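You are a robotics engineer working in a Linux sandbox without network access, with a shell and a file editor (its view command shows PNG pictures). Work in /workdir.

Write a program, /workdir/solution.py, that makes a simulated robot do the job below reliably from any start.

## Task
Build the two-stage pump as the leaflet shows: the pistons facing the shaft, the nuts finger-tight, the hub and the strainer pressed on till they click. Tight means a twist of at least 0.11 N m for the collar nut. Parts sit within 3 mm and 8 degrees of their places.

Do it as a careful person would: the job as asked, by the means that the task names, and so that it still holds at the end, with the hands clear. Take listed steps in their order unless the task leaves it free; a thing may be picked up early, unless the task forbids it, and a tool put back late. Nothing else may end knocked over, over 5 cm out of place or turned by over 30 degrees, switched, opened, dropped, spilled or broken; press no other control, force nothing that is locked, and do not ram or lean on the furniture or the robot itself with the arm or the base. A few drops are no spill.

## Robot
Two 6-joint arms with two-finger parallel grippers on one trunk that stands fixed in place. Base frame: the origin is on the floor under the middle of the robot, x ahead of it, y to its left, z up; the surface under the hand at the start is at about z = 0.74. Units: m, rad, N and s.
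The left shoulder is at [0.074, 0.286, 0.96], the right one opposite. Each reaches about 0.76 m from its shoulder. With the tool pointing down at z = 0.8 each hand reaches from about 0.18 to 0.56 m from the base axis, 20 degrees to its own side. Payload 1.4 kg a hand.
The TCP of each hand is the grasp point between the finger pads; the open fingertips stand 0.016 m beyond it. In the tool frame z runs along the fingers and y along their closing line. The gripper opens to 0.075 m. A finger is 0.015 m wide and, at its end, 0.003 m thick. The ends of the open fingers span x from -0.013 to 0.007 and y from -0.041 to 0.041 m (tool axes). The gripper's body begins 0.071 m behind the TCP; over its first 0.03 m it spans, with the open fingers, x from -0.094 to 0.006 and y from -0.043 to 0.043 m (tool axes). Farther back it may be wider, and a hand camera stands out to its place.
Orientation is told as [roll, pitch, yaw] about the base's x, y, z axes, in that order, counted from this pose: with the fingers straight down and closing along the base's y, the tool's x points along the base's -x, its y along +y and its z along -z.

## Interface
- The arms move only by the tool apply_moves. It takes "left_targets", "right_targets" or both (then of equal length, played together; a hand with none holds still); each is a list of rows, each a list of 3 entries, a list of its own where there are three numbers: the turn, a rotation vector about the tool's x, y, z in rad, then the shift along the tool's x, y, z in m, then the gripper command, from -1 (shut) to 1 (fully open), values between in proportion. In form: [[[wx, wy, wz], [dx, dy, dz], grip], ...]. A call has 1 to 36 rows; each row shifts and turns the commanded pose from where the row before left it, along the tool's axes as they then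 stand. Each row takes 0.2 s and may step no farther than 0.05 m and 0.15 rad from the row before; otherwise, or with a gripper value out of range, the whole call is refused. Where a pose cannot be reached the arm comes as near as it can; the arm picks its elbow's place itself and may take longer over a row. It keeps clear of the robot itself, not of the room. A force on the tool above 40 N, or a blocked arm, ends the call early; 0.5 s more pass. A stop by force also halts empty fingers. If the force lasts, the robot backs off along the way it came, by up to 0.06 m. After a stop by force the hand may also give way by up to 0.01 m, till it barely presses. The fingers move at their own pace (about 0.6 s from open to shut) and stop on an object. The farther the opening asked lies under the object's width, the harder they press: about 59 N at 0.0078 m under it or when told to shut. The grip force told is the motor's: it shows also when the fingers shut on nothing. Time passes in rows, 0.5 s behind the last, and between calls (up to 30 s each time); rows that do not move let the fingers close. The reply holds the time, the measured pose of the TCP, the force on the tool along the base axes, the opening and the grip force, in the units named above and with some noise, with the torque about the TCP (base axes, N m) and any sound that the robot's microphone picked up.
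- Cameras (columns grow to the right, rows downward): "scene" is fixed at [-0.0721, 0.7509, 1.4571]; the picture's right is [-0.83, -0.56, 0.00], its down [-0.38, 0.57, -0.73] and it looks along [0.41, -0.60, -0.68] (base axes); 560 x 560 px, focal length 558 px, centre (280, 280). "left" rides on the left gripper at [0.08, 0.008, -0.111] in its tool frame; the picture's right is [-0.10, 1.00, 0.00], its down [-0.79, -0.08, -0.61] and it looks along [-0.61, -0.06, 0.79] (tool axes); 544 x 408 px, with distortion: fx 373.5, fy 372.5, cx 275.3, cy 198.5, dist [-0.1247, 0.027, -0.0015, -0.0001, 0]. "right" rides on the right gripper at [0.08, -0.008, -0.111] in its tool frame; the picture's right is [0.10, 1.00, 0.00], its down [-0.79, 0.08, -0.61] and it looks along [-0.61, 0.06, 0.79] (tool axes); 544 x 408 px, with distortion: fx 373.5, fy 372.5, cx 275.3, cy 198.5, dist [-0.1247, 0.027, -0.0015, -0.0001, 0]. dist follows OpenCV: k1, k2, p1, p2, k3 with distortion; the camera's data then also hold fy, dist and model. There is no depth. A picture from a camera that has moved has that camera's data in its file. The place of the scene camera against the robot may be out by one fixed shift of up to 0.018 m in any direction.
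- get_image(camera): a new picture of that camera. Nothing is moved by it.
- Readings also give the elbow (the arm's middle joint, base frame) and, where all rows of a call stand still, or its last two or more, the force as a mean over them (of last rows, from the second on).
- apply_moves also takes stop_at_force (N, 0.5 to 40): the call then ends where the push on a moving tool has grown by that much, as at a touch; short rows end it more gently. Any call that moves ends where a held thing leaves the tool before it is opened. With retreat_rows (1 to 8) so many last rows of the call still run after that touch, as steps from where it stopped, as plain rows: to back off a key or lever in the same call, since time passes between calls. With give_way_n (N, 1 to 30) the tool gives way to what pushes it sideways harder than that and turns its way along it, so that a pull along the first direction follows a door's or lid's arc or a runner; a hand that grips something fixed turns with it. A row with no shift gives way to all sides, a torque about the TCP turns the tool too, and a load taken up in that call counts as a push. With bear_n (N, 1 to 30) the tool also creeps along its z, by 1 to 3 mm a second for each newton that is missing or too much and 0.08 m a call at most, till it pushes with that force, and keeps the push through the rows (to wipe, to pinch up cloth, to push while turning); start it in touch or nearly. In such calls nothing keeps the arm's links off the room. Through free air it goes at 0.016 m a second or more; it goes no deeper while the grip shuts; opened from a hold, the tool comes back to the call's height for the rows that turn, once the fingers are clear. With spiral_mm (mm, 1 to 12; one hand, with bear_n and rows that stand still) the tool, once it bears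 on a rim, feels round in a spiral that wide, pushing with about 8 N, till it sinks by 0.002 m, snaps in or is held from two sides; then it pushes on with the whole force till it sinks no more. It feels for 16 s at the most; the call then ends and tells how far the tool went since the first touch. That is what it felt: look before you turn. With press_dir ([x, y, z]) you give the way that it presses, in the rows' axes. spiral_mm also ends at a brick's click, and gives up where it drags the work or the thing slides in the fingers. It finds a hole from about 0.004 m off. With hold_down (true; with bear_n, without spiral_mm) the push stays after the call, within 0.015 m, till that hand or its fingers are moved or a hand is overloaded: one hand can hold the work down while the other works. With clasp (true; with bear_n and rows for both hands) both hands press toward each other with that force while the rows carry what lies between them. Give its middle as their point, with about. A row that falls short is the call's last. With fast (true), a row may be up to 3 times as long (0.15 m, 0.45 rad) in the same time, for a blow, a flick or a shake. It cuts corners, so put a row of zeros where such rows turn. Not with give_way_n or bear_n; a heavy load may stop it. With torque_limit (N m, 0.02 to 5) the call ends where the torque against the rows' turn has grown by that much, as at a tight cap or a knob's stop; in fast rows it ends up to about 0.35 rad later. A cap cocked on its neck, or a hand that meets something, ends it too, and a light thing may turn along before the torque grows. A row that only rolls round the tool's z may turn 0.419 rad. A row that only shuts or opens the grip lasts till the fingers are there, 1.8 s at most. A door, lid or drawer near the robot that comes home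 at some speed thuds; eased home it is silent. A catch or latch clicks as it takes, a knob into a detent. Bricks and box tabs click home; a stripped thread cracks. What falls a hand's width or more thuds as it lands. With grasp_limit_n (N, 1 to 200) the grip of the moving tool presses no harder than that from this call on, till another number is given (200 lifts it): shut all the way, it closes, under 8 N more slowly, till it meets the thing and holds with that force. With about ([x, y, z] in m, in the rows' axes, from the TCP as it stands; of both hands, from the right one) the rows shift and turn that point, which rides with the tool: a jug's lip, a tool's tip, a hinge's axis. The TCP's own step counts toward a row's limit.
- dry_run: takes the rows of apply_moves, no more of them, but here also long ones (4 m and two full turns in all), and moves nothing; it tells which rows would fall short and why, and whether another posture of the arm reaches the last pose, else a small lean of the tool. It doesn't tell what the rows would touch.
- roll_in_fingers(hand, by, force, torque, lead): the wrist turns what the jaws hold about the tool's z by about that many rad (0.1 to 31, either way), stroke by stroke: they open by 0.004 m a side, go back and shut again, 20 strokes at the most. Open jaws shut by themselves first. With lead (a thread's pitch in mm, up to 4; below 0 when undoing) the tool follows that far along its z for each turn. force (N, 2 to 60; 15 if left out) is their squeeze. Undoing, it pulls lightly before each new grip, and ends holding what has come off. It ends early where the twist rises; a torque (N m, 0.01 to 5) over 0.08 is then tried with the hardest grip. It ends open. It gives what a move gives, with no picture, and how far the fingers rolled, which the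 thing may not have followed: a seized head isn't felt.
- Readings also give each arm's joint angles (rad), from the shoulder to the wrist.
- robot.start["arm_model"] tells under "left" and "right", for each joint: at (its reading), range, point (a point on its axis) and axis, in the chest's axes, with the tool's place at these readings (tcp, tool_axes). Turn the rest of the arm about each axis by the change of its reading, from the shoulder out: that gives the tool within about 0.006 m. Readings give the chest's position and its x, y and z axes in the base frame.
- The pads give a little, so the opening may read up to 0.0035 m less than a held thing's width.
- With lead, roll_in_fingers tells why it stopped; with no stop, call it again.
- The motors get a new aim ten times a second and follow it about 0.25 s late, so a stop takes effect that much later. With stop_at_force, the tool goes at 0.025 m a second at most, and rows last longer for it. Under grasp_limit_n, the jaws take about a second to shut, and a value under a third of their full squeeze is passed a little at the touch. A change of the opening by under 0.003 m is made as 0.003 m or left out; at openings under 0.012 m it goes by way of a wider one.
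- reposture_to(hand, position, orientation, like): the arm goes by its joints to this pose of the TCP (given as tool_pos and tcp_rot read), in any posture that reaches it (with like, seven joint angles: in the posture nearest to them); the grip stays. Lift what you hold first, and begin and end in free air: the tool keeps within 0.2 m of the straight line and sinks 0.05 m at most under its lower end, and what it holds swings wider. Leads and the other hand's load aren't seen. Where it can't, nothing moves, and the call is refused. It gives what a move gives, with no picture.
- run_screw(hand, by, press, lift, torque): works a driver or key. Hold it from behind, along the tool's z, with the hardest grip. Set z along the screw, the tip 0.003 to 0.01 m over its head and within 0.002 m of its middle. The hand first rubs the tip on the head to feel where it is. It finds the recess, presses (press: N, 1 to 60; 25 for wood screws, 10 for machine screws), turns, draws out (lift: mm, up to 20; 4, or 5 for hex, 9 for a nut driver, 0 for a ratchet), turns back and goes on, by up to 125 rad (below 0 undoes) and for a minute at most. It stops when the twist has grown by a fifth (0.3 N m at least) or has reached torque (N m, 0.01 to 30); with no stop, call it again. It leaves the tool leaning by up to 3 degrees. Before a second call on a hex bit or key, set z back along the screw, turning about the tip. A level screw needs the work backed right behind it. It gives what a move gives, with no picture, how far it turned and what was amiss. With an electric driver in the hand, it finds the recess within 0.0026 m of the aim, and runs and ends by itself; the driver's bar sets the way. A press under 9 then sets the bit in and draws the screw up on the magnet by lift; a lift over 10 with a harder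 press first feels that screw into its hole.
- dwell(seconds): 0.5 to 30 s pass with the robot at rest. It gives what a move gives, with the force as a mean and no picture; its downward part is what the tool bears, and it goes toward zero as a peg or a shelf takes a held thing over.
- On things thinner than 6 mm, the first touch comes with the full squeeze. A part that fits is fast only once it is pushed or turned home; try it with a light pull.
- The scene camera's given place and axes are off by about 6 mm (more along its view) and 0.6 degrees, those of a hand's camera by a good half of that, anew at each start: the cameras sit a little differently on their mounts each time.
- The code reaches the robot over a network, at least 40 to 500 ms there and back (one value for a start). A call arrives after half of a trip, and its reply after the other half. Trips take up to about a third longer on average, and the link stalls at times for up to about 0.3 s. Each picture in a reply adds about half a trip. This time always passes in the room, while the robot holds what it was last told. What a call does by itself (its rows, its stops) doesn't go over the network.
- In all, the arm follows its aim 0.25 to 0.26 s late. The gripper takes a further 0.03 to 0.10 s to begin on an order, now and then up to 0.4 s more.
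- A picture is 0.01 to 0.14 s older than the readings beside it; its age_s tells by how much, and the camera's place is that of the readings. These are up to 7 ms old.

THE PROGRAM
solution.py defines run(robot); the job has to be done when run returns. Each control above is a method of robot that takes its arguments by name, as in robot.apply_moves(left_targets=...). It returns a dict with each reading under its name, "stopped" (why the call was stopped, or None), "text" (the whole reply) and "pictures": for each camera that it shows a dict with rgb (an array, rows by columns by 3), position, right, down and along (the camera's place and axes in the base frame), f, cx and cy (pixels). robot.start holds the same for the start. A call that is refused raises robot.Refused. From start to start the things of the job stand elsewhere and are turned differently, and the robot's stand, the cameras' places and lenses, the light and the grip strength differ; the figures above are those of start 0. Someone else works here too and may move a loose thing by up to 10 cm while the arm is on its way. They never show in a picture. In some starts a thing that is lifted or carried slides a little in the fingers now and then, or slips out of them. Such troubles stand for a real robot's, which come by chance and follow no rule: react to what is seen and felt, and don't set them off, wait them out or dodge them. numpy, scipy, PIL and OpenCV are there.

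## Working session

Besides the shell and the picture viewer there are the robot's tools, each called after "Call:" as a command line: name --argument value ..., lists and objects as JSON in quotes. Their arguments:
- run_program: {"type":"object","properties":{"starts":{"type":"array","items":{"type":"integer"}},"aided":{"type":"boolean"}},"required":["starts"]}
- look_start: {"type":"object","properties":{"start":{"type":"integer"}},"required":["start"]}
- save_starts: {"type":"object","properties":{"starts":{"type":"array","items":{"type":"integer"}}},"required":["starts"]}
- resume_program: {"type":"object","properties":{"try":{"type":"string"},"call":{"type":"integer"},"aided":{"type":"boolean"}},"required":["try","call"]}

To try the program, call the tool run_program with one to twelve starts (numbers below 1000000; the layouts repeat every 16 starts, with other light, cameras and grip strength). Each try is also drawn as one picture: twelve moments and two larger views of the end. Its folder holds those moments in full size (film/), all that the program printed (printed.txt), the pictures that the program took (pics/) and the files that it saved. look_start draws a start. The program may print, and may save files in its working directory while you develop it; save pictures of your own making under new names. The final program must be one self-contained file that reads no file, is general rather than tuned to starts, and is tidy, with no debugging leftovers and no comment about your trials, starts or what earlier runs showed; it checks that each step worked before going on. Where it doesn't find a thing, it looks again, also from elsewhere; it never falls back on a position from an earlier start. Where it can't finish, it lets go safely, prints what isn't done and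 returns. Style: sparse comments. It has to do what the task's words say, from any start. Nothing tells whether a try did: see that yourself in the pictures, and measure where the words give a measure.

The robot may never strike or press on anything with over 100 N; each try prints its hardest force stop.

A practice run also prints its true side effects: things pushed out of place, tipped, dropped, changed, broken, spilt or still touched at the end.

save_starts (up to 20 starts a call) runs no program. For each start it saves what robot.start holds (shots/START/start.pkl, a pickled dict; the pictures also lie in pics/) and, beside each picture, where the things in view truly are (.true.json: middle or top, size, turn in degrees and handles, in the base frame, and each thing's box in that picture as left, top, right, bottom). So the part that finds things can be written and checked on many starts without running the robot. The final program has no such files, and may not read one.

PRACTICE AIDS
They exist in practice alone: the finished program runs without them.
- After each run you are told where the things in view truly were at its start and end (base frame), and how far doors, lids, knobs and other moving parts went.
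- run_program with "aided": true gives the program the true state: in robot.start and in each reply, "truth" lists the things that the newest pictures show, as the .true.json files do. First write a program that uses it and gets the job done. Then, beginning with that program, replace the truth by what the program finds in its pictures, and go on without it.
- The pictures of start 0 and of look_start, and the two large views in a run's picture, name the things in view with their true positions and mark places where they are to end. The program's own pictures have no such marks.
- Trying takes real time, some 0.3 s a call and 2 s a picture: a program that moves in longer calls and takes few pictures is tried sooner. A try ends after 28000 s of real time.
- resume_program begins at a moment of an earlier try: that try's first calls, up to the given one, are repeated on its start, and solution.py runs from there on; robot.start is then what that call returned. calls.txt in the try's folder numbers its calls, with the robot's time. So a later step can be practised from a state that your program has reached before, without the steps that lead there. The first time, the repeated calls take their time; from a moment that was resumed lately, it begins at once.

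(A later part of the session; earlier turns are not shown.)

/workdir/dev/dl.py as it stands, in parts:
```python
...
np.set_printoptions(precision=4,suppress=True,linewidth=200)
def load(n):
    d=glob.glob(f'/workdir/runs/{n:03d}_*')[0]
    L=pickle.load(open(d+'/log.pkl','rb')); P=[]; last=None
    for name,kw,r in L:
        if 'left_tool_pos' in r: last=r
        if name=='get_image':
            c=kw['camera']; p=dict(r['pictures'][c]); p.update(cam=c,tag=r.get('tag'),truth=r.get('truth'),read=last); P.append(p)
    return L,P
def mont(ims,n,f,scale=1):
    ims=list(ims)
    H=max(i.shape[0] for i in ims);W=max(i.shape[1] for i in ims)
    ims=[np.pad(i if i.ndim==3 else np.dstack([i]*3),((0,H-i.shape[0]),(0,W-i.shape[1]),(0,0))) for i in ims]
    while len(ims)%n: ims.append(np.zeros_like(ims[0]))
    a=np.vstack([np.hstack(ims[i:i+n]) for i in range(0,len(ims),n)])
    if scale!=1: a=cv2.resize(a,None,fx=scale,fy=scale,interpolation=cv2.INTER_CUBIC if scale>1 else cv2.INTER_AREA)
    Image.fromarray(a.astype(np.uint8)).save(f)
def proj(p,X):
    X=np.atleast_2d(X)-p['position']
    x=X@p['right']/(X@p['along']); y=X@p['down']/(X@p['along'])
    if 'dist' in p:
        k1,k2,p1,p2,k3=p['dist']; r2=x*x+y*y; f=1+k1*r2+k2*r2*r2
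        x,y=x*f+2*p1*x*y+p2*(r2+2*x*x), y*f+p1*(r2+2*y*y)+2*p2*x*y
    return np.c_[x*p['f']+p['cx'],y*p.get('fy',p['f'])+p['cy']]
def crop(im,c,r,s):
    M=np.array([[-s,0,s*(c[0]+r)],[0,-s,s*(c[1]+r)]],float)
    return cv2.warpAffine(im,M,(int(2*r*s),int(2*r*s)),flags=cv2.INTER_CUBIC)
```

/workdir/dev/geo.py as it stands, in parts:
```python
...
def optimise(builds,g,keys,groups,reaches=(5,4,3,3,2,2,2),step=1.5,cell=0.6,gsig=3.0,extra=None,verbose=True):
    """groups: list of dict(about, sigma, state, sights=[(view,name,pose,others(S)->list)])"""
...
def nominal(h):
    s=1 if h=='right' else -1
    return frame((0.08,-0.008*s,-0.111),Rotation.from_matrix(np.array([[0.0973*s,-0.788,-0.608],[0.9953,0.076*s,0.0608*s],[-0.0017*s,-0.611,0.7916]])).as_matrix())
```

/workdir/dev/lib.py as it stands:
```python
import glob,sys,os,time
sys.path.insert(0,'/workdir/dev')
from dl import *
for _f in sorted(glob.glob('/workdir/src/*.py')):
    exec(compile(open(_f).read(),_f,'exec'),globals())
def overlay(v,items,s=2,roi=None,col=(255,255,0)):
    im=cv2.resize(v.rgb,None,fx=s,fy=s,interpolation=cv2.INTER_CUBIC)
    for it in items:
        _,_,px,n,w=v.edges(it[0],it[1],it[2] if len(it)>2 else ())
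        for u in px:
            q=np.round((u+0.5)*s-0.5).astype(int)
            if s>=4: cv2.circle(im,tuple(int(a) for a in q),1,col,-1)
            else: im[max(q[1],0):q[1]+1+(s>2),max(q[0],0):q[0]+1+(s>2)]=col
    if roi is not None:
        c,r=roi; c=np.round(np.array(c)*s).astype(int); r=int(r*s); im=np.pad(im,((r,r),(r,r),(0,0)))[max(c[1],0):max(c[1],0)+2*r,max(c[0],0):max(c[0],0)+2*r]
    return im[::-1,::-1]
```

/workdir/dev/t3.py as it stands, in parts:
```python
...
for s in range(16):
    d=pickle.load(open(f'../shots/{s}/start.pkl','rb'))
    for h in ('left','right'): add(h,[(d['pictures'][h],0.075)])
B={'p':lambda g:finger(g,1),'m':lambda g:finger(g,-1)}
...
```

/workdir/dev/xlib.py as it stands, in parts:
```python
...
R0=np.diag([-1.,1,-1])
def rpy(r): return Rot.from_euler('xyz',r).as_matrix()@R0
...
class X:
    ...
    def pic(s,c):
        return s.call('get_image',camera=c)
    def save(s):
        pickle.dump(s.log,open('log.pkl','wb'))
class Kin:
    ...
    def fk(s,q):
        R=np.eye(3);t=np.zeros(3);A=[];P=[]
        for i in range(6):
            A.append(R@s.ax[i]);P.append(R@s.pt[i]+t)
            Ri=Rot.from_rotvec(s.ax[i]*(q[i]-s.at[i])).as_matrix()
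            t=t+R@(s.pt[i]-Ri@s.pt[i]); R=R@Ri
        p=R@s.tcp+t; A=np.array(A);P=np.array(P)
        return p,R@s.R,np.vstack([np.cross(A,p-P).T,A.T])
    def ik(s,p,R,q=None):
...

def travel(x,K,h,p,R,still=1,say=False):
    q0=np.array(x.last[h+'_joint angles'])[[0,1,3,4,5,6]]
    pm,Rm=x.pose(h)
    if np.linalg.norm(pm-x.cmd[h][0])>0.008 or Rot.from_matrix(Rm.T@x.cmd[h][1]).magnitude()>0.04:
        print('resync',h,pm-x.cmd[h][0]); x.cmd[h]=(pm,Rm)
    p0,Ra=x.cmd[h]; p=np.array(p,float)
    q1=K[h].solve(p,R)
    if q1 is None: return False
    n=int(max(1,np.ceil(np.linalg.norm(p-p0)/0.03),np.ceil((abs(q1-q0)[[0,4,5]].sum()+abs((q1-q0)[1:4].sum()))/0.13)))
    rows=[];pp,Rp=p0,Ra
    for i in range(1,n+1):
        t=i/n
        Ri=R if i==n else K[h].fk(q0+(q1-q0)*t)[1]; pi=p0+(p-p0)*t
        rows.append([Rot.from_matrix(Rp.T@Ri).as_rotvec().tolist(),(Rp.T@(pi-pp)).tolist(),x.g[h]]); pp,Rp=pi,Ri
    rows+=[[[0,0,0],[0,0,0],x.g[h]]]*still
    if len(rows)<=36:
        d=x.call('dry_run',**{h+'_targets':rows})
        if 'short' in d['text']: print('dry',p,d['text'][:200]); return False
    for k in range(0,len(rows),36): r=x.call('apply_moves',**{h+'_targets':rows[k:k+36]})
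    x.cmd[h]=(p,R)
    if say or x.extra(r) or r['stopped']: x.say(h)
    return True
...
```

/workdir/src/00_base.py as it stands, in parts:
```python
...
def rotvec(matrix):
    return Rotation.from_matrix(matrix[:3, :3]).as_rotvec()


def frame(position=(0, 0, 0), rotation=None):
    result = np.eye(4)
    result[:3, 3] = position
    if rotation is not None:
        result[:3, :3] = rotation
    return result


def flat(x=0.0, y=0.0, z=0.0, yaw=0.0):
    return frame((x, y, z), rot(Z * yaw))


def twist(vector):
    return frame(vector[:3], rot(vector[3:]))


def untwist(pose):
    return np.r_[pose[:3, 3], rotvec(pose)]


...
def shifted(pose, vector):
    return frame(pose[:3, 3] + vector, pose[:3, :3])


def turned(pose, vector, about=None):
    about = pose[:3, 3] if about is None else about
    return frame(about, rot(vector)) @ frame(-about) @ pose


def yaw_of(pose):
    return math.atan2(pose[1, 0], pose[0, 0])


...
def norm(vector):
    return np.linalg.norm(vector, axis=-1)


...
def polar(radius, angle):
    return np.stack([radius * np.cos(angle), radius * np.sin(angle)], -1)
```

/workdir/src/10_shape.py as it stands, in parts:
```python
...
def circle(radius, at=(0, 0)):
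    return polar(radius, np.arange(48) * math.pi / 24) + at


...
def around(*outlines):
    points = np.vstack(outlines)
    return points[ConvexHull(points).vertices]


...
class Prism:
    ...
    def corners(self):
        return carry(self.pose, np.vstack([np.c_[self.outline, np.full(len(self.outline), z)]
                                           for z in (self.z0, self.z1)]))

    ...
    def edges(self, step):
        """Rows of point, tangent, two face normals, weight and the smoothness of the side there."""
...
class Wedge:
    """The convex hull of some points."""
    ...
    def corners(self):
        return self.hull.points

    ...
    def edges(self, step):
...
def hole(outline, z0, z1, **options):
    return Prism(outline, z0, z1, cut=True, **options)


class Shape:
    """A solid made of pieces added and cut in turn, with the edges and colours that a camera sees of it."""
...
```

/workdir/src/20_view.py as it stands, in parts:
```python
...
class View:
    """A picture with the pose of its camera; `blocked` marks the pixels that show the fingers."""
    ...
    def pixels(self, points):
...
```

View /workdir/tmp/a.png

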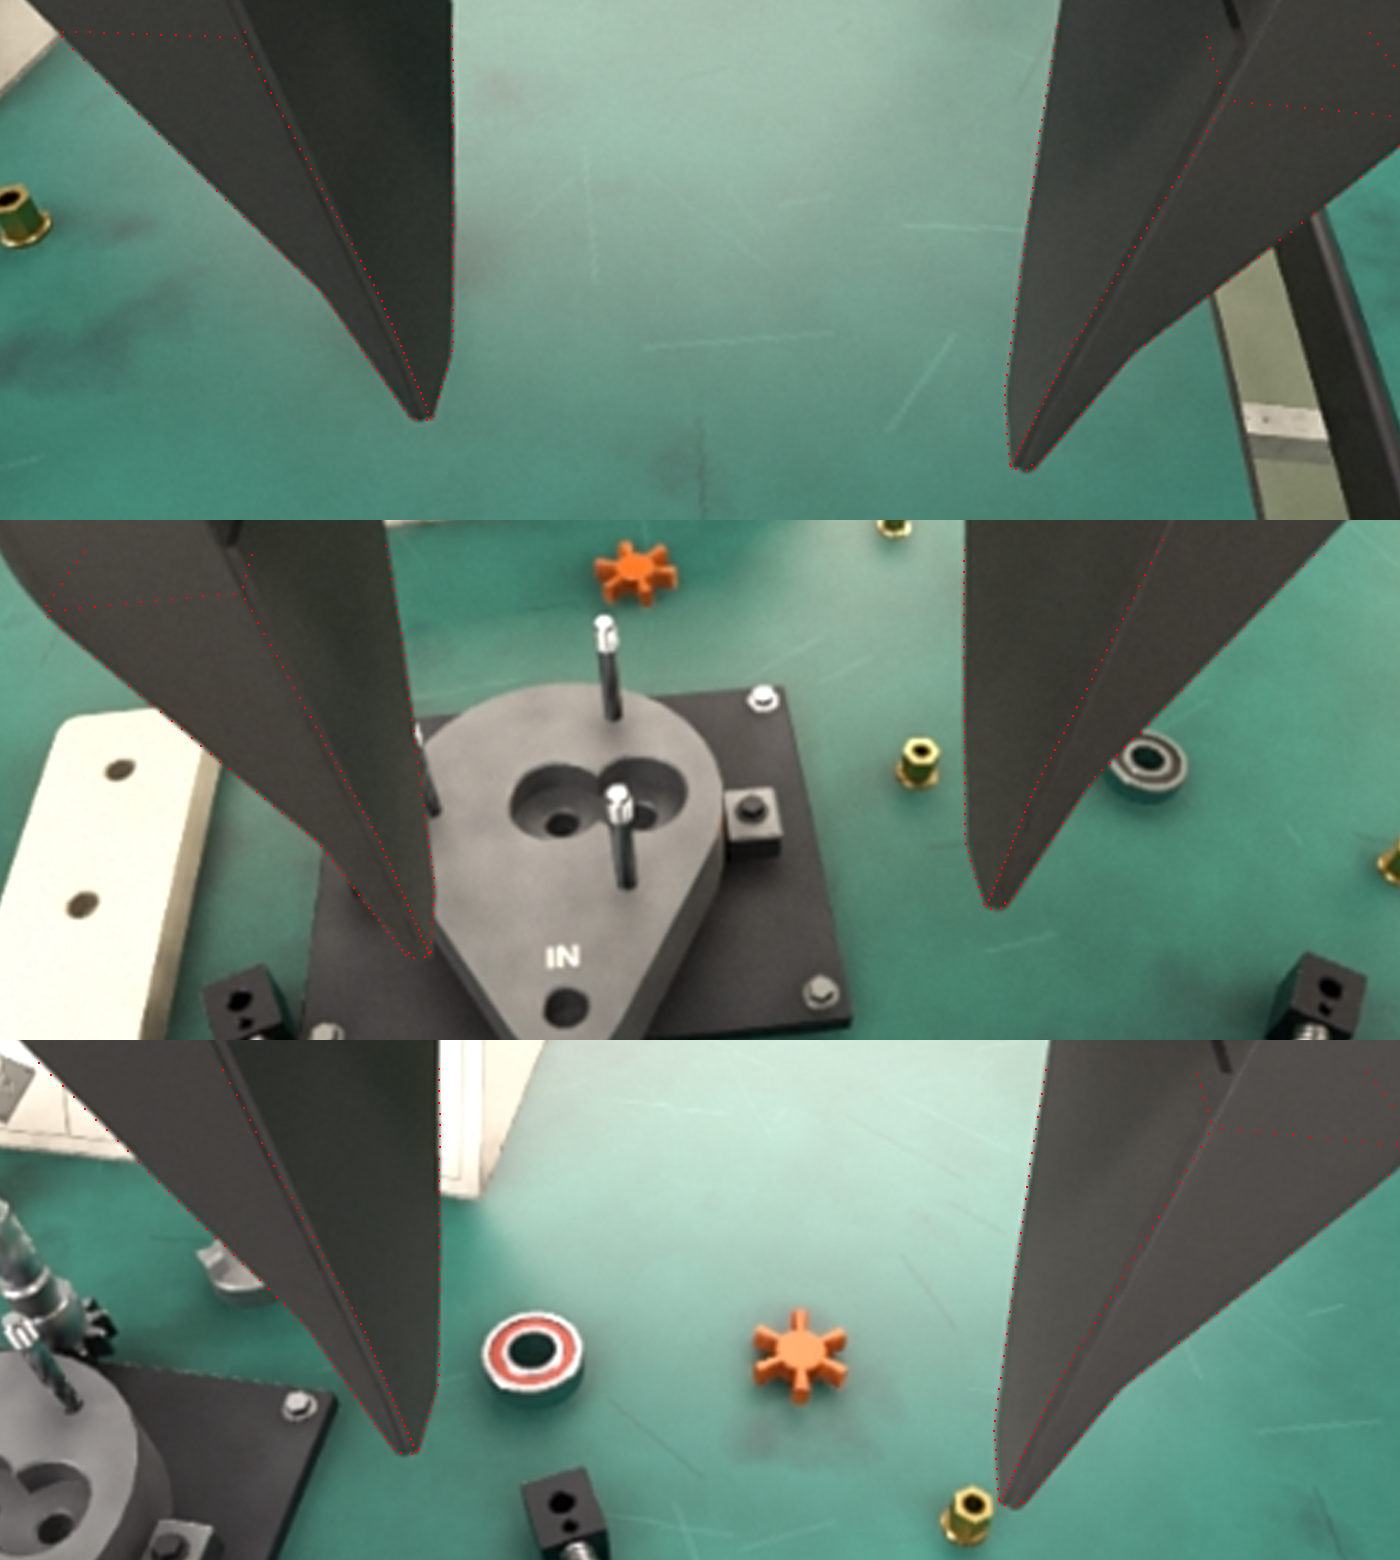

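```bash
cd /workdir/dev; cat > t4.py <<'E'
from geo import *
def finger(s):
    def level(z,xf,xb,yi,yo,yb): return [(xf,s*yi,z),(xf,s*yo,z),(xb,s*yi,z),(xb,s*yb,z)]
    tip=level(14.5,6.2,-5.6,0,2.9,2.9); knee=level(-11.9,6.1,-29,0.8,7.65,3.8); top=level(-50,7.4,-62.9,4.05,22,7)
    return Shape([Wedge(tip+knee),Wedge(knee+top)])
FING={1:finger(1),-1:finger(-1)}
def mount_of(pics,h):
    Xn=nominal(h); sights=[]
    for p in pics:
        v=View(p); v.pose=Xn; v.blocked[290:]=True; op=p['read'][h+'_opening']
        for s in (1,-1): sights.append((v,FING[s],frame((0,s*op/2,0)),()))
    f=Fit(sights,Xn,np.array([.002,.002,.005,.003,.003,.003]),reaches=(22,12,8,5,3,2))
    return inv(f.move)@Xn,f
def mkview(p,M):
    h=p['cam']; v=View(p); op=p['read'][h+'_opening']; v.tool=v.told@inv(nominal(h)); v.pose=M
    m=np.zeros(v.rgb.shape[:2],np.uint8)
    for s in (1,-1):
        for w in FING[s].pieces: cv2.fillConvexPoly(m,cv2.convexHull(np.round(v.pixels(w.corners()*MM+Y*s*op/2)).astype(np.int32)),1)
    m[285:]=1; v.blocked=cv2.dilate(m,np.ones((5,5),np.uint8))>0
    v.pose=v.tool@M; v.hand=h; v.q=np.array(p['read'][h+'_joint angles'])[[0,1,3,4,5,6]]; v.force=p['read'][h+'_wrist_force']
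    return v
def pump(g):
    pcs=[Prism(box(-g['px'],g['px'],-g['py'],g['py']),0,g['pt'],rims=(0.4,1)),Prism(box(-g['tx'],-80,-g['ty'],g['ty']),0,g['pt'],rims=(0.4,1)),
     Prism(around(circle(g['R']),circle(g['r'],(-g['nx'],0))),9,g['top'],rims=(0,1)),
     hole(circle(g['pr']),g['floor'],60,rims=(.5,1)),hole(circle(g['pr'],(0,-g['iy'])),g['floor'],60,rims=(.5,1)),
     hole(circle(g['hr']),0.5,40,rims=(0,1)),hole(circle(g['hr'],(0,-g['iy'])),0.5,40,rims=(0,1)),hole(circle(g['ir'],(-g['ix'],0)),1,60,rims=(0,1))]
    for a in (90,210,330): pcs.append(Prism(circle(g['sr'],polar(g['sR'],a*DEG)),30,g['st']))
    for sx in (1,-1):
        for sy in (1,-1): pcs.append(Prism(circle(g['wr'],(sx*g['bx'],sy*g['by'])),9,g['wz'],rims=(0,.5),sides=0))
        pcs.append(Prism(box(-g['cx'],g['cx'],*sorted([sx*50,sx*g['cy']])),9,g['cz'],rims=(0,1)))
    return pcs
G0=dict(px=85,py=100,pt=10,tx=112,ty=30,R=63,r=22,nx=88,ix=88,top=42,pr=18.7,floor=27.5,iy=30,hr=6.4,ir=8,sr=4,sR=47,st=92.5,wr=6.5,wz=11.5,bx=75,by=90,cx=11,cy=82,cz=24)
if __name__=='__main__':
    L,P=load(7); M={}
    for h in ('left','right'):
        M[h],f=mount_of([p for p in P if p['cam']==h][::4],h); print(h,f.state*1e3,f.quality,f.spread*1e3)
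    S=Shape(pump(G0),step=2.5,cell=1.0)
    W=flat(0.3975,0.0988,0.74,0.6*DEG); groups=[]
    for h in ('left','right'):
        C=np.eye(4)
        for p in P:
            if p['tag']!='pump' or p['cam']!=h: continue
            v=mkview(p,M[h]); best=None
            first=not any(G['v'].hand==h for G in groups)
            for k in range(40 if first else 4):
                st=untwist(inv(W)@C@W)+(k>0)*np.random.normal(0,1,6)*np.r_[[.008 if first else .002]*3,[.02]*3]
                f=Fit([(v,S,W,())],W,np.r_[[0.02]*3,[0.06]*3],reaches=(12,8,5,3,2),start=st)
                if best is None or f.quality>best.quality: best=f
            C=best.move
            groups.append(dict(about=W,sigma=np.r_[[0.02]*3,[0.06]*3],state=best.state,sights=[(v,'p',W,())],v=v))
    g,S,q=optimise({'p':pump},G0,[k for k in G0 if k not in('px','pt')],groups,step=2.5,cell=1.0,reaches=(6,5,4,3,3,2,2,2))
    print(np.round(q,2))
    out=[]
    for G in groups:
        v=G['v']; mv=W@twist(G['state'])@inv(W); true=inv(mv)@v.tool
        out.append((v.hand,v.q,v.tool,true))
        print(v.hand[0],np.round(v.q,2),np.round((true[:3,3]-v.tool[:3,3])*1e3,1),np.round(rotvec(true@inv(v.tool))/DEG,2))
    pickle.dump(out,open('../tmp/kin14.pkl','wb'))
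    mont([overlay(G['v'],[(S['p'],W@twist(G['state']))],2,col=(255,0,0))[250:,100:1000] for G in (groups[3],groups[12],groups[21],groups[30])],2,'../tmp/a.png',1)
E
python3 t4.py
```

```text
left [ 0.9363  1.6805 -1.8463 -0.0576 -1.8613 -2.4539] 0.5783105724514221 [0.2559 0.1853 0.1283 1.5924 1.6593 1.0076]
right [-2.1547 -1.231  -1.347  -0.5593 -0.4074 -0.4292] 0.5783965658737974 [0.3134 0.2393 0.2027 2.0165 2.0383 1.3334]
no deriv R
q mean 0.608 min 0.161 py=100.09(0.09) tx=112.18(0.19) ty=29.43(0.18) R=62.08(0.07) r=19.16(0.24) nx=87.56(0.36) ix=87.93(0.33) top=45.76(0.16) pr=18.31(0.10) floor=31.65(0.34) iy=30.04(0.15) hr=6.38(0.14) ir=7.22(0.27) sr=3.46(0.03) sR=47.07(0.07) st=95.15(0.22) wr=6.56(0.09) wz=12.66(0.30) bx=74.14(0.16) by=89.15(0.18) cx=12.33(0.08) cy=83.91(0.14) cz=26.54(0.23)
[0.66 0.63 0.67 0.61 0.62 0.64 0.66 0.67 0.64 0.67 0.69 0.64 0.63 0.62 0.66 0.65 0.69 0.62 0.64 0.66 0.66 0.17 0.59 0.16 0.62 0.64 0.61 0.65 0.62 0.66 0.33 0.64 0.69 0.66]
l [ 0.58  0.54  1.18  1.45  1.6  -1.76] [-1.3  2.6  0.4] [2.35 0.28 0.43]
l [ 0.59  0.48  1.63  0.96  1.5  -1.75] [ 0.8  4.9 -1.6] [2.47 0.66 0.51]
l [ 0.47  0.39  1.4   1.27  1.49 -1.42] [-2.1  2.4 -0. ] [2.29 0.67 0.32]
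l [ 0.56  0.75  1.19  1.34  1.44 -1.35] [2.6 3.5 0.7] [2.23 0.33 0.18]
l [ 0.14 -0.2   2.06  0.93  1.22 -1.24] [-4.9 -1.2 -2.5] [1.85 1.06 0.79]
l [ 0.58  0.66  1.33  1.14  1.5  -0.87] [0.9 3.  0.7] [2.57 0.33 0.27]
l [ 0.62  0.09  1.77  1.03  1.65 -0.38] [ 0.1  3.  -0.7] [2.4  0.49 0.53]
l [ 0.62  0.55  1.52  0.93  1.69 -0.38] [0.  2.8 0.5] [2.47 0.41 0.36]
l [0.6  0.32 1.48 1.22 1.65 0.04] [-0.6  1.9  0.1] [2.5  0.45 0.08]
l [ 0.53  0.76  1.18  1.21  1.59 -0.  ] [0.1 2.1 0.9] [2.34 0.16 0.13]
l [0.78 0.52 1.21 1.39 1.77 0.68] [ 3.3  2.7 -1.3] [2.82 0.06 0.47]
l [0.55 0.48 1.6  0.9  1.67 0.46] [ 0.1  2.9 -0.4] [2.58 0.62 0.39]
l [0.37 0.43 1.36 1.31 1.41 0.72] [-1.9  0.5 -1.5] [2.46 0.59 0.12]
l [0.41 0.76 1.19 1.3  1.56 0.77] [0.5 3.6 0.3] [1.99 0.27 0.23]
l [0.65 0.44 1.31 1.43 1.71 1.45] [ 1.3  2.1 -1.5] [2.61 0.17 0.3 ]
l [0.47 0.58 1.47 1.03 1.6  1.28] [-0.3  3.5 -1.7] [2.5  0.51 0.23]
l [0.53 0.37 1.44 1.32 1.56 1.78] [-0.2  4.  -3.2] [2.61 0.16 0.29]
l [0.49 0.52 1.56 1.   1.66 1.76] [-1.3  3.3 -1.3] [2.15 0.51 0.1 ]
r [0.7  0.83 0.76 1.37 1.39 1.66] [-8.4  6.3  6.1] [ 3.18 -3.75  2.76]
r [0.77 0.96 0.82 1.32 1.57 1.73] [-7.6  7.6  3.5] [ 3.33 -2.59  2.73]
r [0.89 0.72 0.88 1.39 1.64 1.4 ] [-9.   9.9  4.2] [ 3.19 -1.9   2.6 ]
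r [0.78 0.83 1.07 0.92 1.57 1.3 ] [-4.3 19.1 -0.6] [ 0.16 -3.13  0.96]
r [0.61 1.09 0.67 1.23 1.15 0.71] [-7.3  4.8  2.5] [ 3.24 -3.74  2.81]
r [1.07 0.3  1.52 0.99 1.85 0.63] [-14.6  -0.   11.2] [ 2.   -0.69  2.4 ]
r [0.78 0.94 0.83 1.19 1.63 0.39] [-5.3  8.7  2.2] [ 3.1  -2.28  3.1 ]
r [ 0.74  0.38  1.41  1.02  1.46 -0.08] [-6.1 10.5  6.3] [ 2.59 -3.01  3.02]
r [ 0.8   0.77  1.14  0.93  1.48 -0.03] [-5.2  8.5  4.4] [ 2.78 -2.7   3.02]
r [ 0.9   0.75  0.82  1.41  1.58 -0.38] [-6.4 12.2  0.7] [ 3.14 -1.87  2.69]
r [ 0.98  0.85  1.02  1.04  1.73 -0.33] [-7.1 10.6  1.5] [ 2.91 -1.37  2.96]
r [ 0.57  0.18  1.68  0.92  1.25 -1.11] [-4.4 10.2 10.6] [ 2.07 -4.22  3.02]
r [ 0.9   0.96  0.79  1.28  1.49 -0.84] [-6.8 10.5 11.1] [ 1.38 -3.81  1.34]
r [ 0.96  1.05  0.66  1.3   1.68 -1.23] [-8.6 12.3  0.4] [ 2.6  -1.74  2.64]
r [ 0.91  0.78  0.82  1.35  1.65 -1.74] [-10.9  14.9   3. ] [ 2.82 -1.95  2.9 ]
r [ 0.85  0.86  0.98  1.12  1.43 -1.77] [-8.5 13.7  5.4] [ 2.91 -2.7   2.89]
```

```bash
cd /workdir/dev; cat > t5.py <<'E'
from geo import *
from scipy.optimize import least_squares
exec(open('xlib.py').read().split('class Kin')[1].join(['from scipy.spatial.transform import Rotation as Rot\nclass Kin','']))
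D=pickle.load(open('../tmp/kin14.pkl','rb')); D=[d for i,d in enumerate(D) if i not in(21,23,30)]
st=pickle.load(open('../shots/14/start.pkl','rb')); K={h:Kin(st,h) for h in('left','right')}
def model(h,q,T,x,use):
    k=K[h]; x=dict(zip(use,np.split(x,np.cumsum([N[u] for u in use])[:-1])))
    dq=x.get('off',np.zeros(6)).copy()
    p0,R0_,J=k.fk(q)
    if 'sag' in x:
        # gravity-like lever of each joint
        dq[1:5]+=x['sag']*J[2,1:5]
    if 'gain' in x: dq+=x['gain']*(q-np.array([.6,.6,1.2,1.2,1.57,0]))
    p,R,_=k.fk(q+dq); A=frame(p,R)@inv(frame(p0,R0_))@T
    if 'base' in x: B=frame(k.pt[1]); A=B@twist(x['base'])@inv(B)@A
    if 'baset' in x: A=shifted(A,x['baset'])
    if 'tool' in x: A=A@twist(x['tool'])
    if 'toolr' in x: A=A@twist(np.r_[0,0,0,x['toolr']])
    if 'rot' in x: A=turned(A,x['rot'])
    return A
N=dict(off=6,sag=4,base=6,baset=3,tool=6,toolr=3,gain=6,rot=3)
for use in (['off'],['off','baset'],['off','sag'],['off','sag','baset'],['off','base'],['off','base','sag'],['off','base','tool'],['off','base','tool','sag'],['off','base','tool','sag','gain']):
    n=sum(N[u] for u in use)
    def res(x,raw=False):
        W=frame((0.3975,0.0988,0.74)); C=W@twist(np.r_[x[0],x[1],0,0,0,x[2]])@inv(W); r=[]
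        for h,q,T,true in D:
            A=model(h,q,T,x[3:3+n] if h=='left' else x[3+n:],use); B=C@true
            r.append(np.r_[(A[:3,3]-B[:3,3])/0.0005,rotvec(A@inv(B))/0.003])
        if raw: return np.array(r)
        return np.r_[np.ravel(r),x[:3]/[0.002,0.002,0.01],x[3:]/0.05]
    s=least_squares(res,np.zeros(3+2*n)); r=res(s.x,True)
    print(use,'L',np.round(r[:18].std(0)*[.5,.5,.5,.172,.172,.172],2),'R',np.round(r[18:].std(0)*[.5,.5,.5,.172,.172,.172],2),'rms',np.sqrt((r**2).mean()).round(2))
    print('   ',np.round(s.x[:3]*1e3,1),np.round(s.x[3:3+n]*1e3),np.round(s.x[3+n:]*1e3))
E
python3 t5.py
```

```text
['off'] L [1.09 0.96 0.63 0.18 0.22 0.17] R [1.45 1.13 1.02 0.25 0.25 0.16] rms 1.73
    [ 3.4 16.4 32.7] [-34.   0.   4.  24.  32.   3.] [ 36.  12. -27. -51. -16. -45.]
['off', 'baset'] L [0.83 0.87 0.68 0.16 0.21 0.17] R [1.22 0.9  0.92 0.25 0.25 0.18] rms 1.54
    [0.  0.  0.1] [-15.  -4.   5.  27.  32. -11.   1. -11.  -1.] [-13.  16. -14. -67. -20. -61. -23.  -0.   5.]
['off', 'sag'] L [0.87 1.   0.66 0.18 0.23 0.17] R [1.25 1.19 0.93 0.28 0.26 0.16] rms 1.67
    [ 3.3 14.9 29.7] [-30.   2.  -4.  26.  32.   3.  -2. -15. -59. -17.] [ 34. -11.  -3. -58. -16. -44. -35.  43. -53. -23.]
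['off', 'sag', 'baset'] L [0.69 0.83 0.67 0.17 0.18 0.17] R [1.09 0.94 0.89 0.25 0.27 0.18] rms 1.47
    [0.  0.  0.2] [-14. -14.  16.  28.  32.  -9. -17.  34. -82. -36.   2. -11.  -2.] [-12.   3.  -3. -67. -20. -60. -19.  26. -49. -20. -22.   0.   4.]
['off', 'base'] L [0.8  0.79 0.46 0.15 0.19 0.14] R [1.11 0.82 0.55 0.24 0.23 0.14] rms 1.32
    [0.  0.  0.1] [-6. -6.  8. 26. 20. -7.  3. -8. -1. 10. -7.  6.] [ -3.   8.  -8. -70. -32. -50. -19.  -3.   5. -14.  -8.  -3.]
['off', 'base', 'sag'] L [0.66 0.72 0.39 0.14 0.14 0.14] R [1.   0.77 0.48 0.26 0.25 0.14] rms 1.22
    [0.  0.  0.1] [ -5.  -8.  13.  27.  19.  -5.   4.  -8.  -1.   9. -12.   5. -16.  16. -83. -46.] [ -3.  12.  -3. -69. -32. -50. -19.  -3.   4.  -5. -16.  -3. -11.  14. -40. -37.]
['off', 'base', 'tool'] L [0.7  0.71 0.46 0.15 0.17 0.14] R [0.77 0.7  0.53 0.13 0.13 0.13] rms 1.1
    [ 0.  0. -0.] [ -6.  -5.   8.  27.  20. -11.   3.  -9.  -3.  10.  -8.   6.  -0.  -0.  -2.   1.  -1.  -3.] [ -2.   1.   4. -79. -29. -13. -19.  -4.   8. -16.  -7.  -2.  -1.  -2.   3.  -5.   3. -35.]
['off', 'base', 'tool', 'sag'] L [0.68 0.68 0.39 0.14 0.14 0.14] R [0.72 0.62 0.48 0.13 0.13 0.13] rms 1.02
    [ 0.  0. -0.] [ -5.  -8.  14.  27.  19.  -8.   3.  -8.  -1.   8. -14.   6.   0.  -0.   0.   1.   1.  -1. -19.  18. -82. -56.] [ -2.  -1.  16. -80. -30. -15. -18.  -4.   8.  -5. -16.  -2.  -1.  -2.   4.  -5.   5. -33. -21.  23. -25. -66.]
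['off', 'base', 'tool', 'sag', 'gain'] L [0.56 0.68 0.37 0.14 0.14 0.13] R [0.57 0.57 0.43 0.13 0.14 0.11] rms 0.94
    [ 0.   0.  -0.1] [ -6.   9.  -2.  32.  20.  -9.   3.  -8.  -4.   4. -19.   6.  -0.  -0.  -1.   0.  -1.  -2.   2. -22. -45. -43. -11.   1.  -7.  -8. -13.  -1.] [  1.  16.  -4. -67. -30. -14. -18.  -4.   3.  -1. -21.   1.  -1.  -2.   0.  -4.   3. -31.  -7.   8.  14. -42. -17.  -0.  -3. -13. -10.   1.]
```

```bash
cd /workdir/dev; cat > t6.py <<'E'
from t4 import *
exec(open('xlib.py').read().split('class Kin')[1].join(['from scipy.spatial.transform import Rotation as Rot\nclass Kin','']).split('def travel')[0])
def stack(v):
    gx,gy=v.slopes; tot=(gx**2+gy**2).mean(2)+1e-6; out=[]
    for k in range(8):
        a=((gx*np.cos(k*np.pi/8)+gy*np.sin(k*np.pi/8))**2).mean(2)
        out.append(cv2.GaussianBlur(cv2.dilate(((a/tot)**3*a/(a+36)).astype(np.float32),np.ones((3,3))),(0,0),0.8))
    out=np.array(out); return out-0.5*np.roll(out,4,0)
G=dict(px=85,py=100,pt=10,tx=112,ty=29.5,R=62,r=19.2,nx=87.6,ix=88,top=45.8,pr=18.3,floor=31.7,iy=30,hr=6.4,ir=7.2,sr=3.5,sR=47,st=95.2,wr=6.5,wz=12.6,bx=74.1,by=89.1,cx=12.3,cy=84,cz=26.5)
S=Shape(pump(G),step=4,cell=1.5)
res={}
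for s in range(16):
    d=pickle.load(open(f'../shots/{s}/start.pkl','rb')); v=View(d['pictures']['scene']); R=stack(v); best=[]
    off=np.mgrid[-.09:.09:.003,-.12:.12:.003].reshape(2,-1).T
    for yaw in np.arange(-16,17,4)*DEG:
        W=flat(.45,.04,.74,yaw); i,pts,px,n,w=v.edges(S,W); ch=np.round(np.arctan2(n[:,1],n[:,0])/(np.pi/8)).astype(int)%8
        pts=pts[::3];ch=ch[::3]
        u=np.clip(np.round(v.pixels(pts[None]+np.c_[off,0*off[:,0]][:,None])),0,559).astype(int)
        sc=R[ch,u[...,1],u[...,0]].mean(1); k=sc.argmax(); best.append((sc[k],yaw,off[k]))
    sc,yaw,o=max(best,key=lambda b:b[0]); W=flat(.45+o[0],.04+o[1],.74,yaw)
    f=Fit([(v,S,W,())],W,np.r_[.005,.005,.003,.01,.01,.05],reaches=(3,2)); W=f.move@W; res[s]=W
    p=W[:2,3]
    print(s,np.round(p,3),round(yaw_of(W)/DEG,1),round(sc,2),round(f.quality,2),'dist L %.3f R %.3f'%(norm(p-[.06,.3]),norm(p-[.06,-.3])))
pickle.dump(res,open('../tmp/pumps.pkl','wb'))
k=Kin(d,'left')
for tilt in (0,5,10,20,30,40):
  row=[]
  for z in (0.755,0.80,0.84,0.88,0.92):
    o=[]
    for yaw in (0,1.0,1.57,1.9):
        r=0.3
        while True:
            R=rot(-Y*tilt*DEG)@rot(Z*yaw)@R0; q=k.at.copy(); q[0]=0;q[5]=yaw*0.8
            if k.ik(np.array([.06+r+.01,.3,z]),R,q) is None: break
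            r+=.01
        o.append(round(r*100))
    row.append(o)
  print(tilt,row)
E
python3 t6.py
```

```text
0 [0.468 0.085] 0.8 0.65 0.64 dist L 0.461 R 0.561
1 [0.389 0.053] 0.3 0.6 0.57 dist L 0.411 R 0.482
2 [0.467 0.038] -0.0 0.63 0.63 dist L 0.484 R 0.529
3 [0.395 0.004] 0.1 0.6 0.61 dist L 0.447 R 0.452
4 [0.451 0.046] 0.3 0.63 0.62 dist L 0.466 R 0.522
5 [ 0.396 -0.003] -0.2 0.26 0.2 dist L 0.452 R 0.448
6 [0.505 0.053] 0.1 0.62 0.6 dist L 0.509 R 0.568
7 [ 0.504 -0.073] 0.4 0.65 0.62 dist L 0.580 R 0.498
8 [0.514 0.154] 0.0 0.59 0.59 dist L 0.477 R 0.642
9 [0.458 0.093] 0.1 0.44 0.41 dist L 0.449 R 0.559
10 [0.509 0.051] -0.9 0.64 0.61 dist L 0.513 R 0.570
11 [0.415 0.009] -0.5 0.54 0.53 dist L 0.459 R 0.470
12 [ 0.495 -0.011] 0.1 0.62 0.64 dist L 0.534 R 0.522
13 [0.45  0.047] 0.3 0.61 0.58 dist L 0.464 R 0.522
14 [0.416 0.092] -0.5 0.64 0.68 dist L 0.413 R 0.530
15 [ 0.461 -0.046] 0.3 0.5 0.5 dist L 0.529 R 0.475
0 [[49, 51, 53, 54], [48, 50, 52, 54], [47, 49, 51, 53], [45, 47, 49, 51], [42, 44, 46, 48]]
5 [[51, 53, 55, 56], [50, 52, 54, 56], [49, 51, 54, 55], [48, 50, 52, 54], [45, 47, 50, 51]]
10 [[53, 55, 57, 58], [52, 54, 57, 58], [51, 53, 56, 57], [50, 52, 55, 56], [48, 50, 53, 54]]
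20 [[57, 59, 61, 63], [57, 58, 61, 62], [56, 58, 60, 62], [55, 57, 59, 61], [53, 55, 58, 59]]
30 [[61, 63, 65, 66], [61, 63, 65, 66], [60, 62, 64, 66], [59, 61, 63, 65], [58, 60, 62, 64]]
40 [[65, 67, 68, 69], [65, 66, 68, 69], [64, 66, 68, 69], [63, 65, 67, 69], [62, 64, 66, 68]]
```

```bash
cd /workdir/dev
cat > e4.py <<'E'
def run(robot):
    x=X(robot); K={h:Kin(robot.start,h) for h in ('left','right')}
    T=robot.start['truth']
    for t in T:
        if t['tilt']<45: continue
        c=np.array(t['centre']); h='left' if c[1]>0 else 'right'; sy=0.3 if c[1]>0 else -0.3; o='left' if h=='right' else 'right'
        travel(x,K,o,[0.28,-sy*1.6,0.95],rpy([0,0,0])); print(t)
        az=np.arctan2(c[1]-sy,c[0]-0.06); first=True
        for dy in (-1.6,-0.8,0,0.8,1.6):
            R=rpy([0,0,az+dy]); p=np.r_[c[:2],0.80 if h=='right' else 0.85]
            if first: first=not travel(x,K,h,[c[0],c[1],0.88],R)
            if not first and travel(x,K,h,p,R): x.pic(h)['tag']=t['name']
    x.save()
E
cat xlib.py e4.py > ../solution.py
```

```text
(no output)
```

Call:
run_program --starts '[11,9]' --aided true

```text
start 11: the program ran to its end; ended at 19 s after 19 calls; force stops 0; side effects: none; picture: runs/008_start11/film.png
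truly, at the start (base frame, m): drive shaft middle [0.446, -0.183, 0.753], turned 176.0 degrees; idler gear middle [0.295, -0.152, 0.761], turned -137.0 degrees; port plate middle [0.27, 0.396, 0.749], turned 84.0 degrees; eccentric bearing middle [0.524, -0.015, 0.747], turned -92.0 degrees; piston element middle [0.297, 0.05, 0.753], turned -142.0 degrees; piston element middle [0.299, -0.432, 0.753], turned 24.0 degrees; piston element middle [0.481, -0.372, 0.753], turned 36.0 degrees; bearing carrier middle [0.424, 0.43, 0.749], turned -124.0 degrees; shaft bearing middle [0.53, -0.186, 0.745], turned -10.0 degrees; bronze spacer middle [0.271, -0.015, 0.745], turned -78.0 degrees; drive spider middle [0.198, -0.274, 0.745], turned 15.0 degrees; collar nut middle [0.259, -0.221, 0.748], turned -166.0 degrees; collar nut middle [0.455, -0.28, 0.748], turned 173.0 degrees; collar nut middle [0.61, -0.231, 0.748], turned 69.0 degrees; coupling hub middle [0.394, -0.292, 0.752], turned 76.0 degrees; suction strainer middle [0.214, 0.078, 0.766], turned 4.0 degrees
truly, at the end (base frame, m): drive shaft middle [0.446, -0.183, 0.753], turned 176.0 degrees; idler gear middle [0.295, -0.152, 0.761], turned -137.0 degrees; port plate middle [0.27, 0.396, 0.749], turned 84.0 degrees; eccentric bearing middle [0.524, -0.015, 0.747], turned -92.0 degrees; piston element middle [0.297, 0.05, 0.753], turned -142.0 degrees; piston element middle [0.299, -0.432, 0.753], turned 24.0 degrees; piston element middle [0.481, -0.372, 0.753], turned 36.0 degrees; bearing carrier middle [0.424, 0.43, 0.749], turned -124.0 degrees; shaft bearing middle [0.53, -0.186, 0.745], turned -10.0 degrees; bronze spacer middle [0.271, -0.015, 0.745], turned -78.0 degrees; drive spider middle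 [0.198, -0.274, 0.745], turned 15.0 degrees; collar nut middle [0.259, -0.221, 0.748], turned -166.0 degrees; collar nut middle [0.455, -0.28, 0.748], turned 173.0 degrees; collar nut middle [0.61, -0.231, 0.748], turned 69.0 degrees; coupling hub middle [0.394, -0.292, 0.752], turned 76.0 degrees; suction strainer middle [0.214, 0.078, 0.766], turned 4.0 degrees
{'name': 'drive shaft', 'centre': [0.446, -0.183, 0.753], 'size': [0.036, 0.034, 0.1], 'yaw': 176.0, 'tilt': 98, 'foot_top_z': [0.729, 0.777]}

start 9: the program ran to its end; ended at 19 s after 19 calls; force stops 0; side effects: tp shaft is still touched; picture: runs/008_start9/film.png
truly, at the start (base frame, m): drive shaft middle [0.286, 0.182, 0.79], turned -11.0 degrees; idler gear middle [0.602, 0.296, 0.761], turned -147.0 degrees; port plate middle [0.402, 0.43, 0.749], turned -90.0 degrees; eccentric bearing middle [0.599, 0.102, 0.747], turned -110.0 degrees; piston element middle [0.3, -0.098, 0.753], turned -163.0 degrees; piston element middle [0.343, 0.01, 0.753], turned 89.0 degrees; piston element middle [0.44, -0.245, 0.753], turned -5.0 degrees; bearing carrier middle [0.596, 0.44, 0.749], turned -106.0 degrees; shaft bearing middle [0.414, -0.097, 0.745], turned 59.0 degrees; bronze spacer middle [0.618, -0.206, 0.745], turned 3.0 degrees; drive spider middle [0.582, 0.183, 0.745], turned 168.0 degrees; collar nut middle [0.36, -0.105, 0.748], turned -159.0 degrees; collar nut middle [0.232, 0.105, 0.748], turned 12.0 degrees; collar nut middle [0.549, 0.01, 0.748], turned -17.0 degrees; coupling hub middle [0.37, -0.249, 0.752], turned 72.0 degrees; suction strainer middle [0.325, 0.158, 0.758], turned 120.0 degrees
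truly, at the end (base frame, m): drive shaft middle [0.285, 0.182, 0.79], turned -11.0 degrees; idler gear middle [0.602, 0.296, 0.761], turned -147.0 degrees; port plate middle [0.402, 0.43, 0.749], turned -90.0 degrees; eccentric bearing middle [0.599, 0.102, 0.747], turned -110.0 degrees; piston element middle [0.3, -0.098, 0.753], turned -163.0 degrees; piston element middle [0.343, 0.01, 0.753], turned 89.0 degrees; piston element middle [0.44, -0.245, 0.753], turned -5.0 degrees; bearing carrier middle [0.596, 0.44, 0.749], turned -106.0 degrees; shaft bearing middle [0.414, -0.097, 0.745], turned 59.0 degrees; drive spider middle [0.582, 0.183, 0.745], turned 168.0 degrees; collar nut middle [0.36, -0.105, 0.748], turned -159.0 degrees; collar nut middle [0.232, 0.105, 0.748], turned 12.0 degrees; coupling hub middle [0.37, -0.249, 0.752], turned 72.0 degrees; suction strainer middle [0.325, 0.158, 0.758], turned 120.0 degrees; gear board middle [0.44, 0.29, 0.75], turned -90.0 degrees; leaflet middle [0.768, 0.046, 0.873], turned -84.0 degrees
{'name': 'suction strainer', 'centre': [0.325, 0.158, 0.758], 'size': [0.036, 0.036, 0.052], 'yaw': 120.0, 'tilt': 90, 'foot_top_z': [0.733, 0.783]}
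```

```bash
cd /workdir/dev; ls ../runs; rm ../tmp/a.png; python3 - <<'E'
from dl import *
ims=[]
for n in (8,9):
  L,P=load(n)
  for i,p in enumerate(P):
    t=[t for t in p['truth'] if t['name']==p['tag']][0]
    c=proj(p,np.array(t['centre']))[0]
    if i in (0,2,4): ims.append(crop(p['rgb'],c,125,2.1) if 'drive' in p['tag'] else crop(p['rgb'],c,75,3.5))
mont(ims,3,'../tmp/a.png')
E
```

```text
002_start1
003_start14
004_start14
005_start14
006_start14
007_start14
008_start11
008_start9Traceback (most recent call last):
  File "<stdin>", line 4, in <module>
  File "/workdir/dev/dl.py", line 5, in load
    d=glob.glob(f'/workdir/runs/{n:03d}_*')[0]
      ~~~~~~~~~~~~~~~~~~~~~~~~~~~~~~~~~~~~~^^^
IndexError: list index out of range
```

View /workdir/tmp/a.png

```text
The path /workdir/tmp/a.png does not exist. Please provide a valid path.
```

```bash
cd /workdir/dev; sed -i "s|^def load(n):|def load(n,s=None):|; s|glob.glob(f'/workdir/runs/{n:03d}_\*')\[0\]|glob.glob(f'/workdir/runs/{n:03d}_start'+('*' if s is None else str(s)))[0]|" dl.py; python3 - <<'E'
from dl import *
ims=[]
for n in (11,9):
  L,P=load(8,n)
  for i,p in enumerate(P):
    t=[t for t in p['truth'] if t['name']==p['tag']][0]
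    c=proj(p,np.array(t['centre']))[0]
    if i in (0,2,4): ims.append(crop(p['rgb'],c,125,2.1) if 'drive' in p['tag'] else crop(p['rgb'],c,75,3.5))
mont(ims,3,'../tmp/a.png')
E
```

```text
(no output)
```

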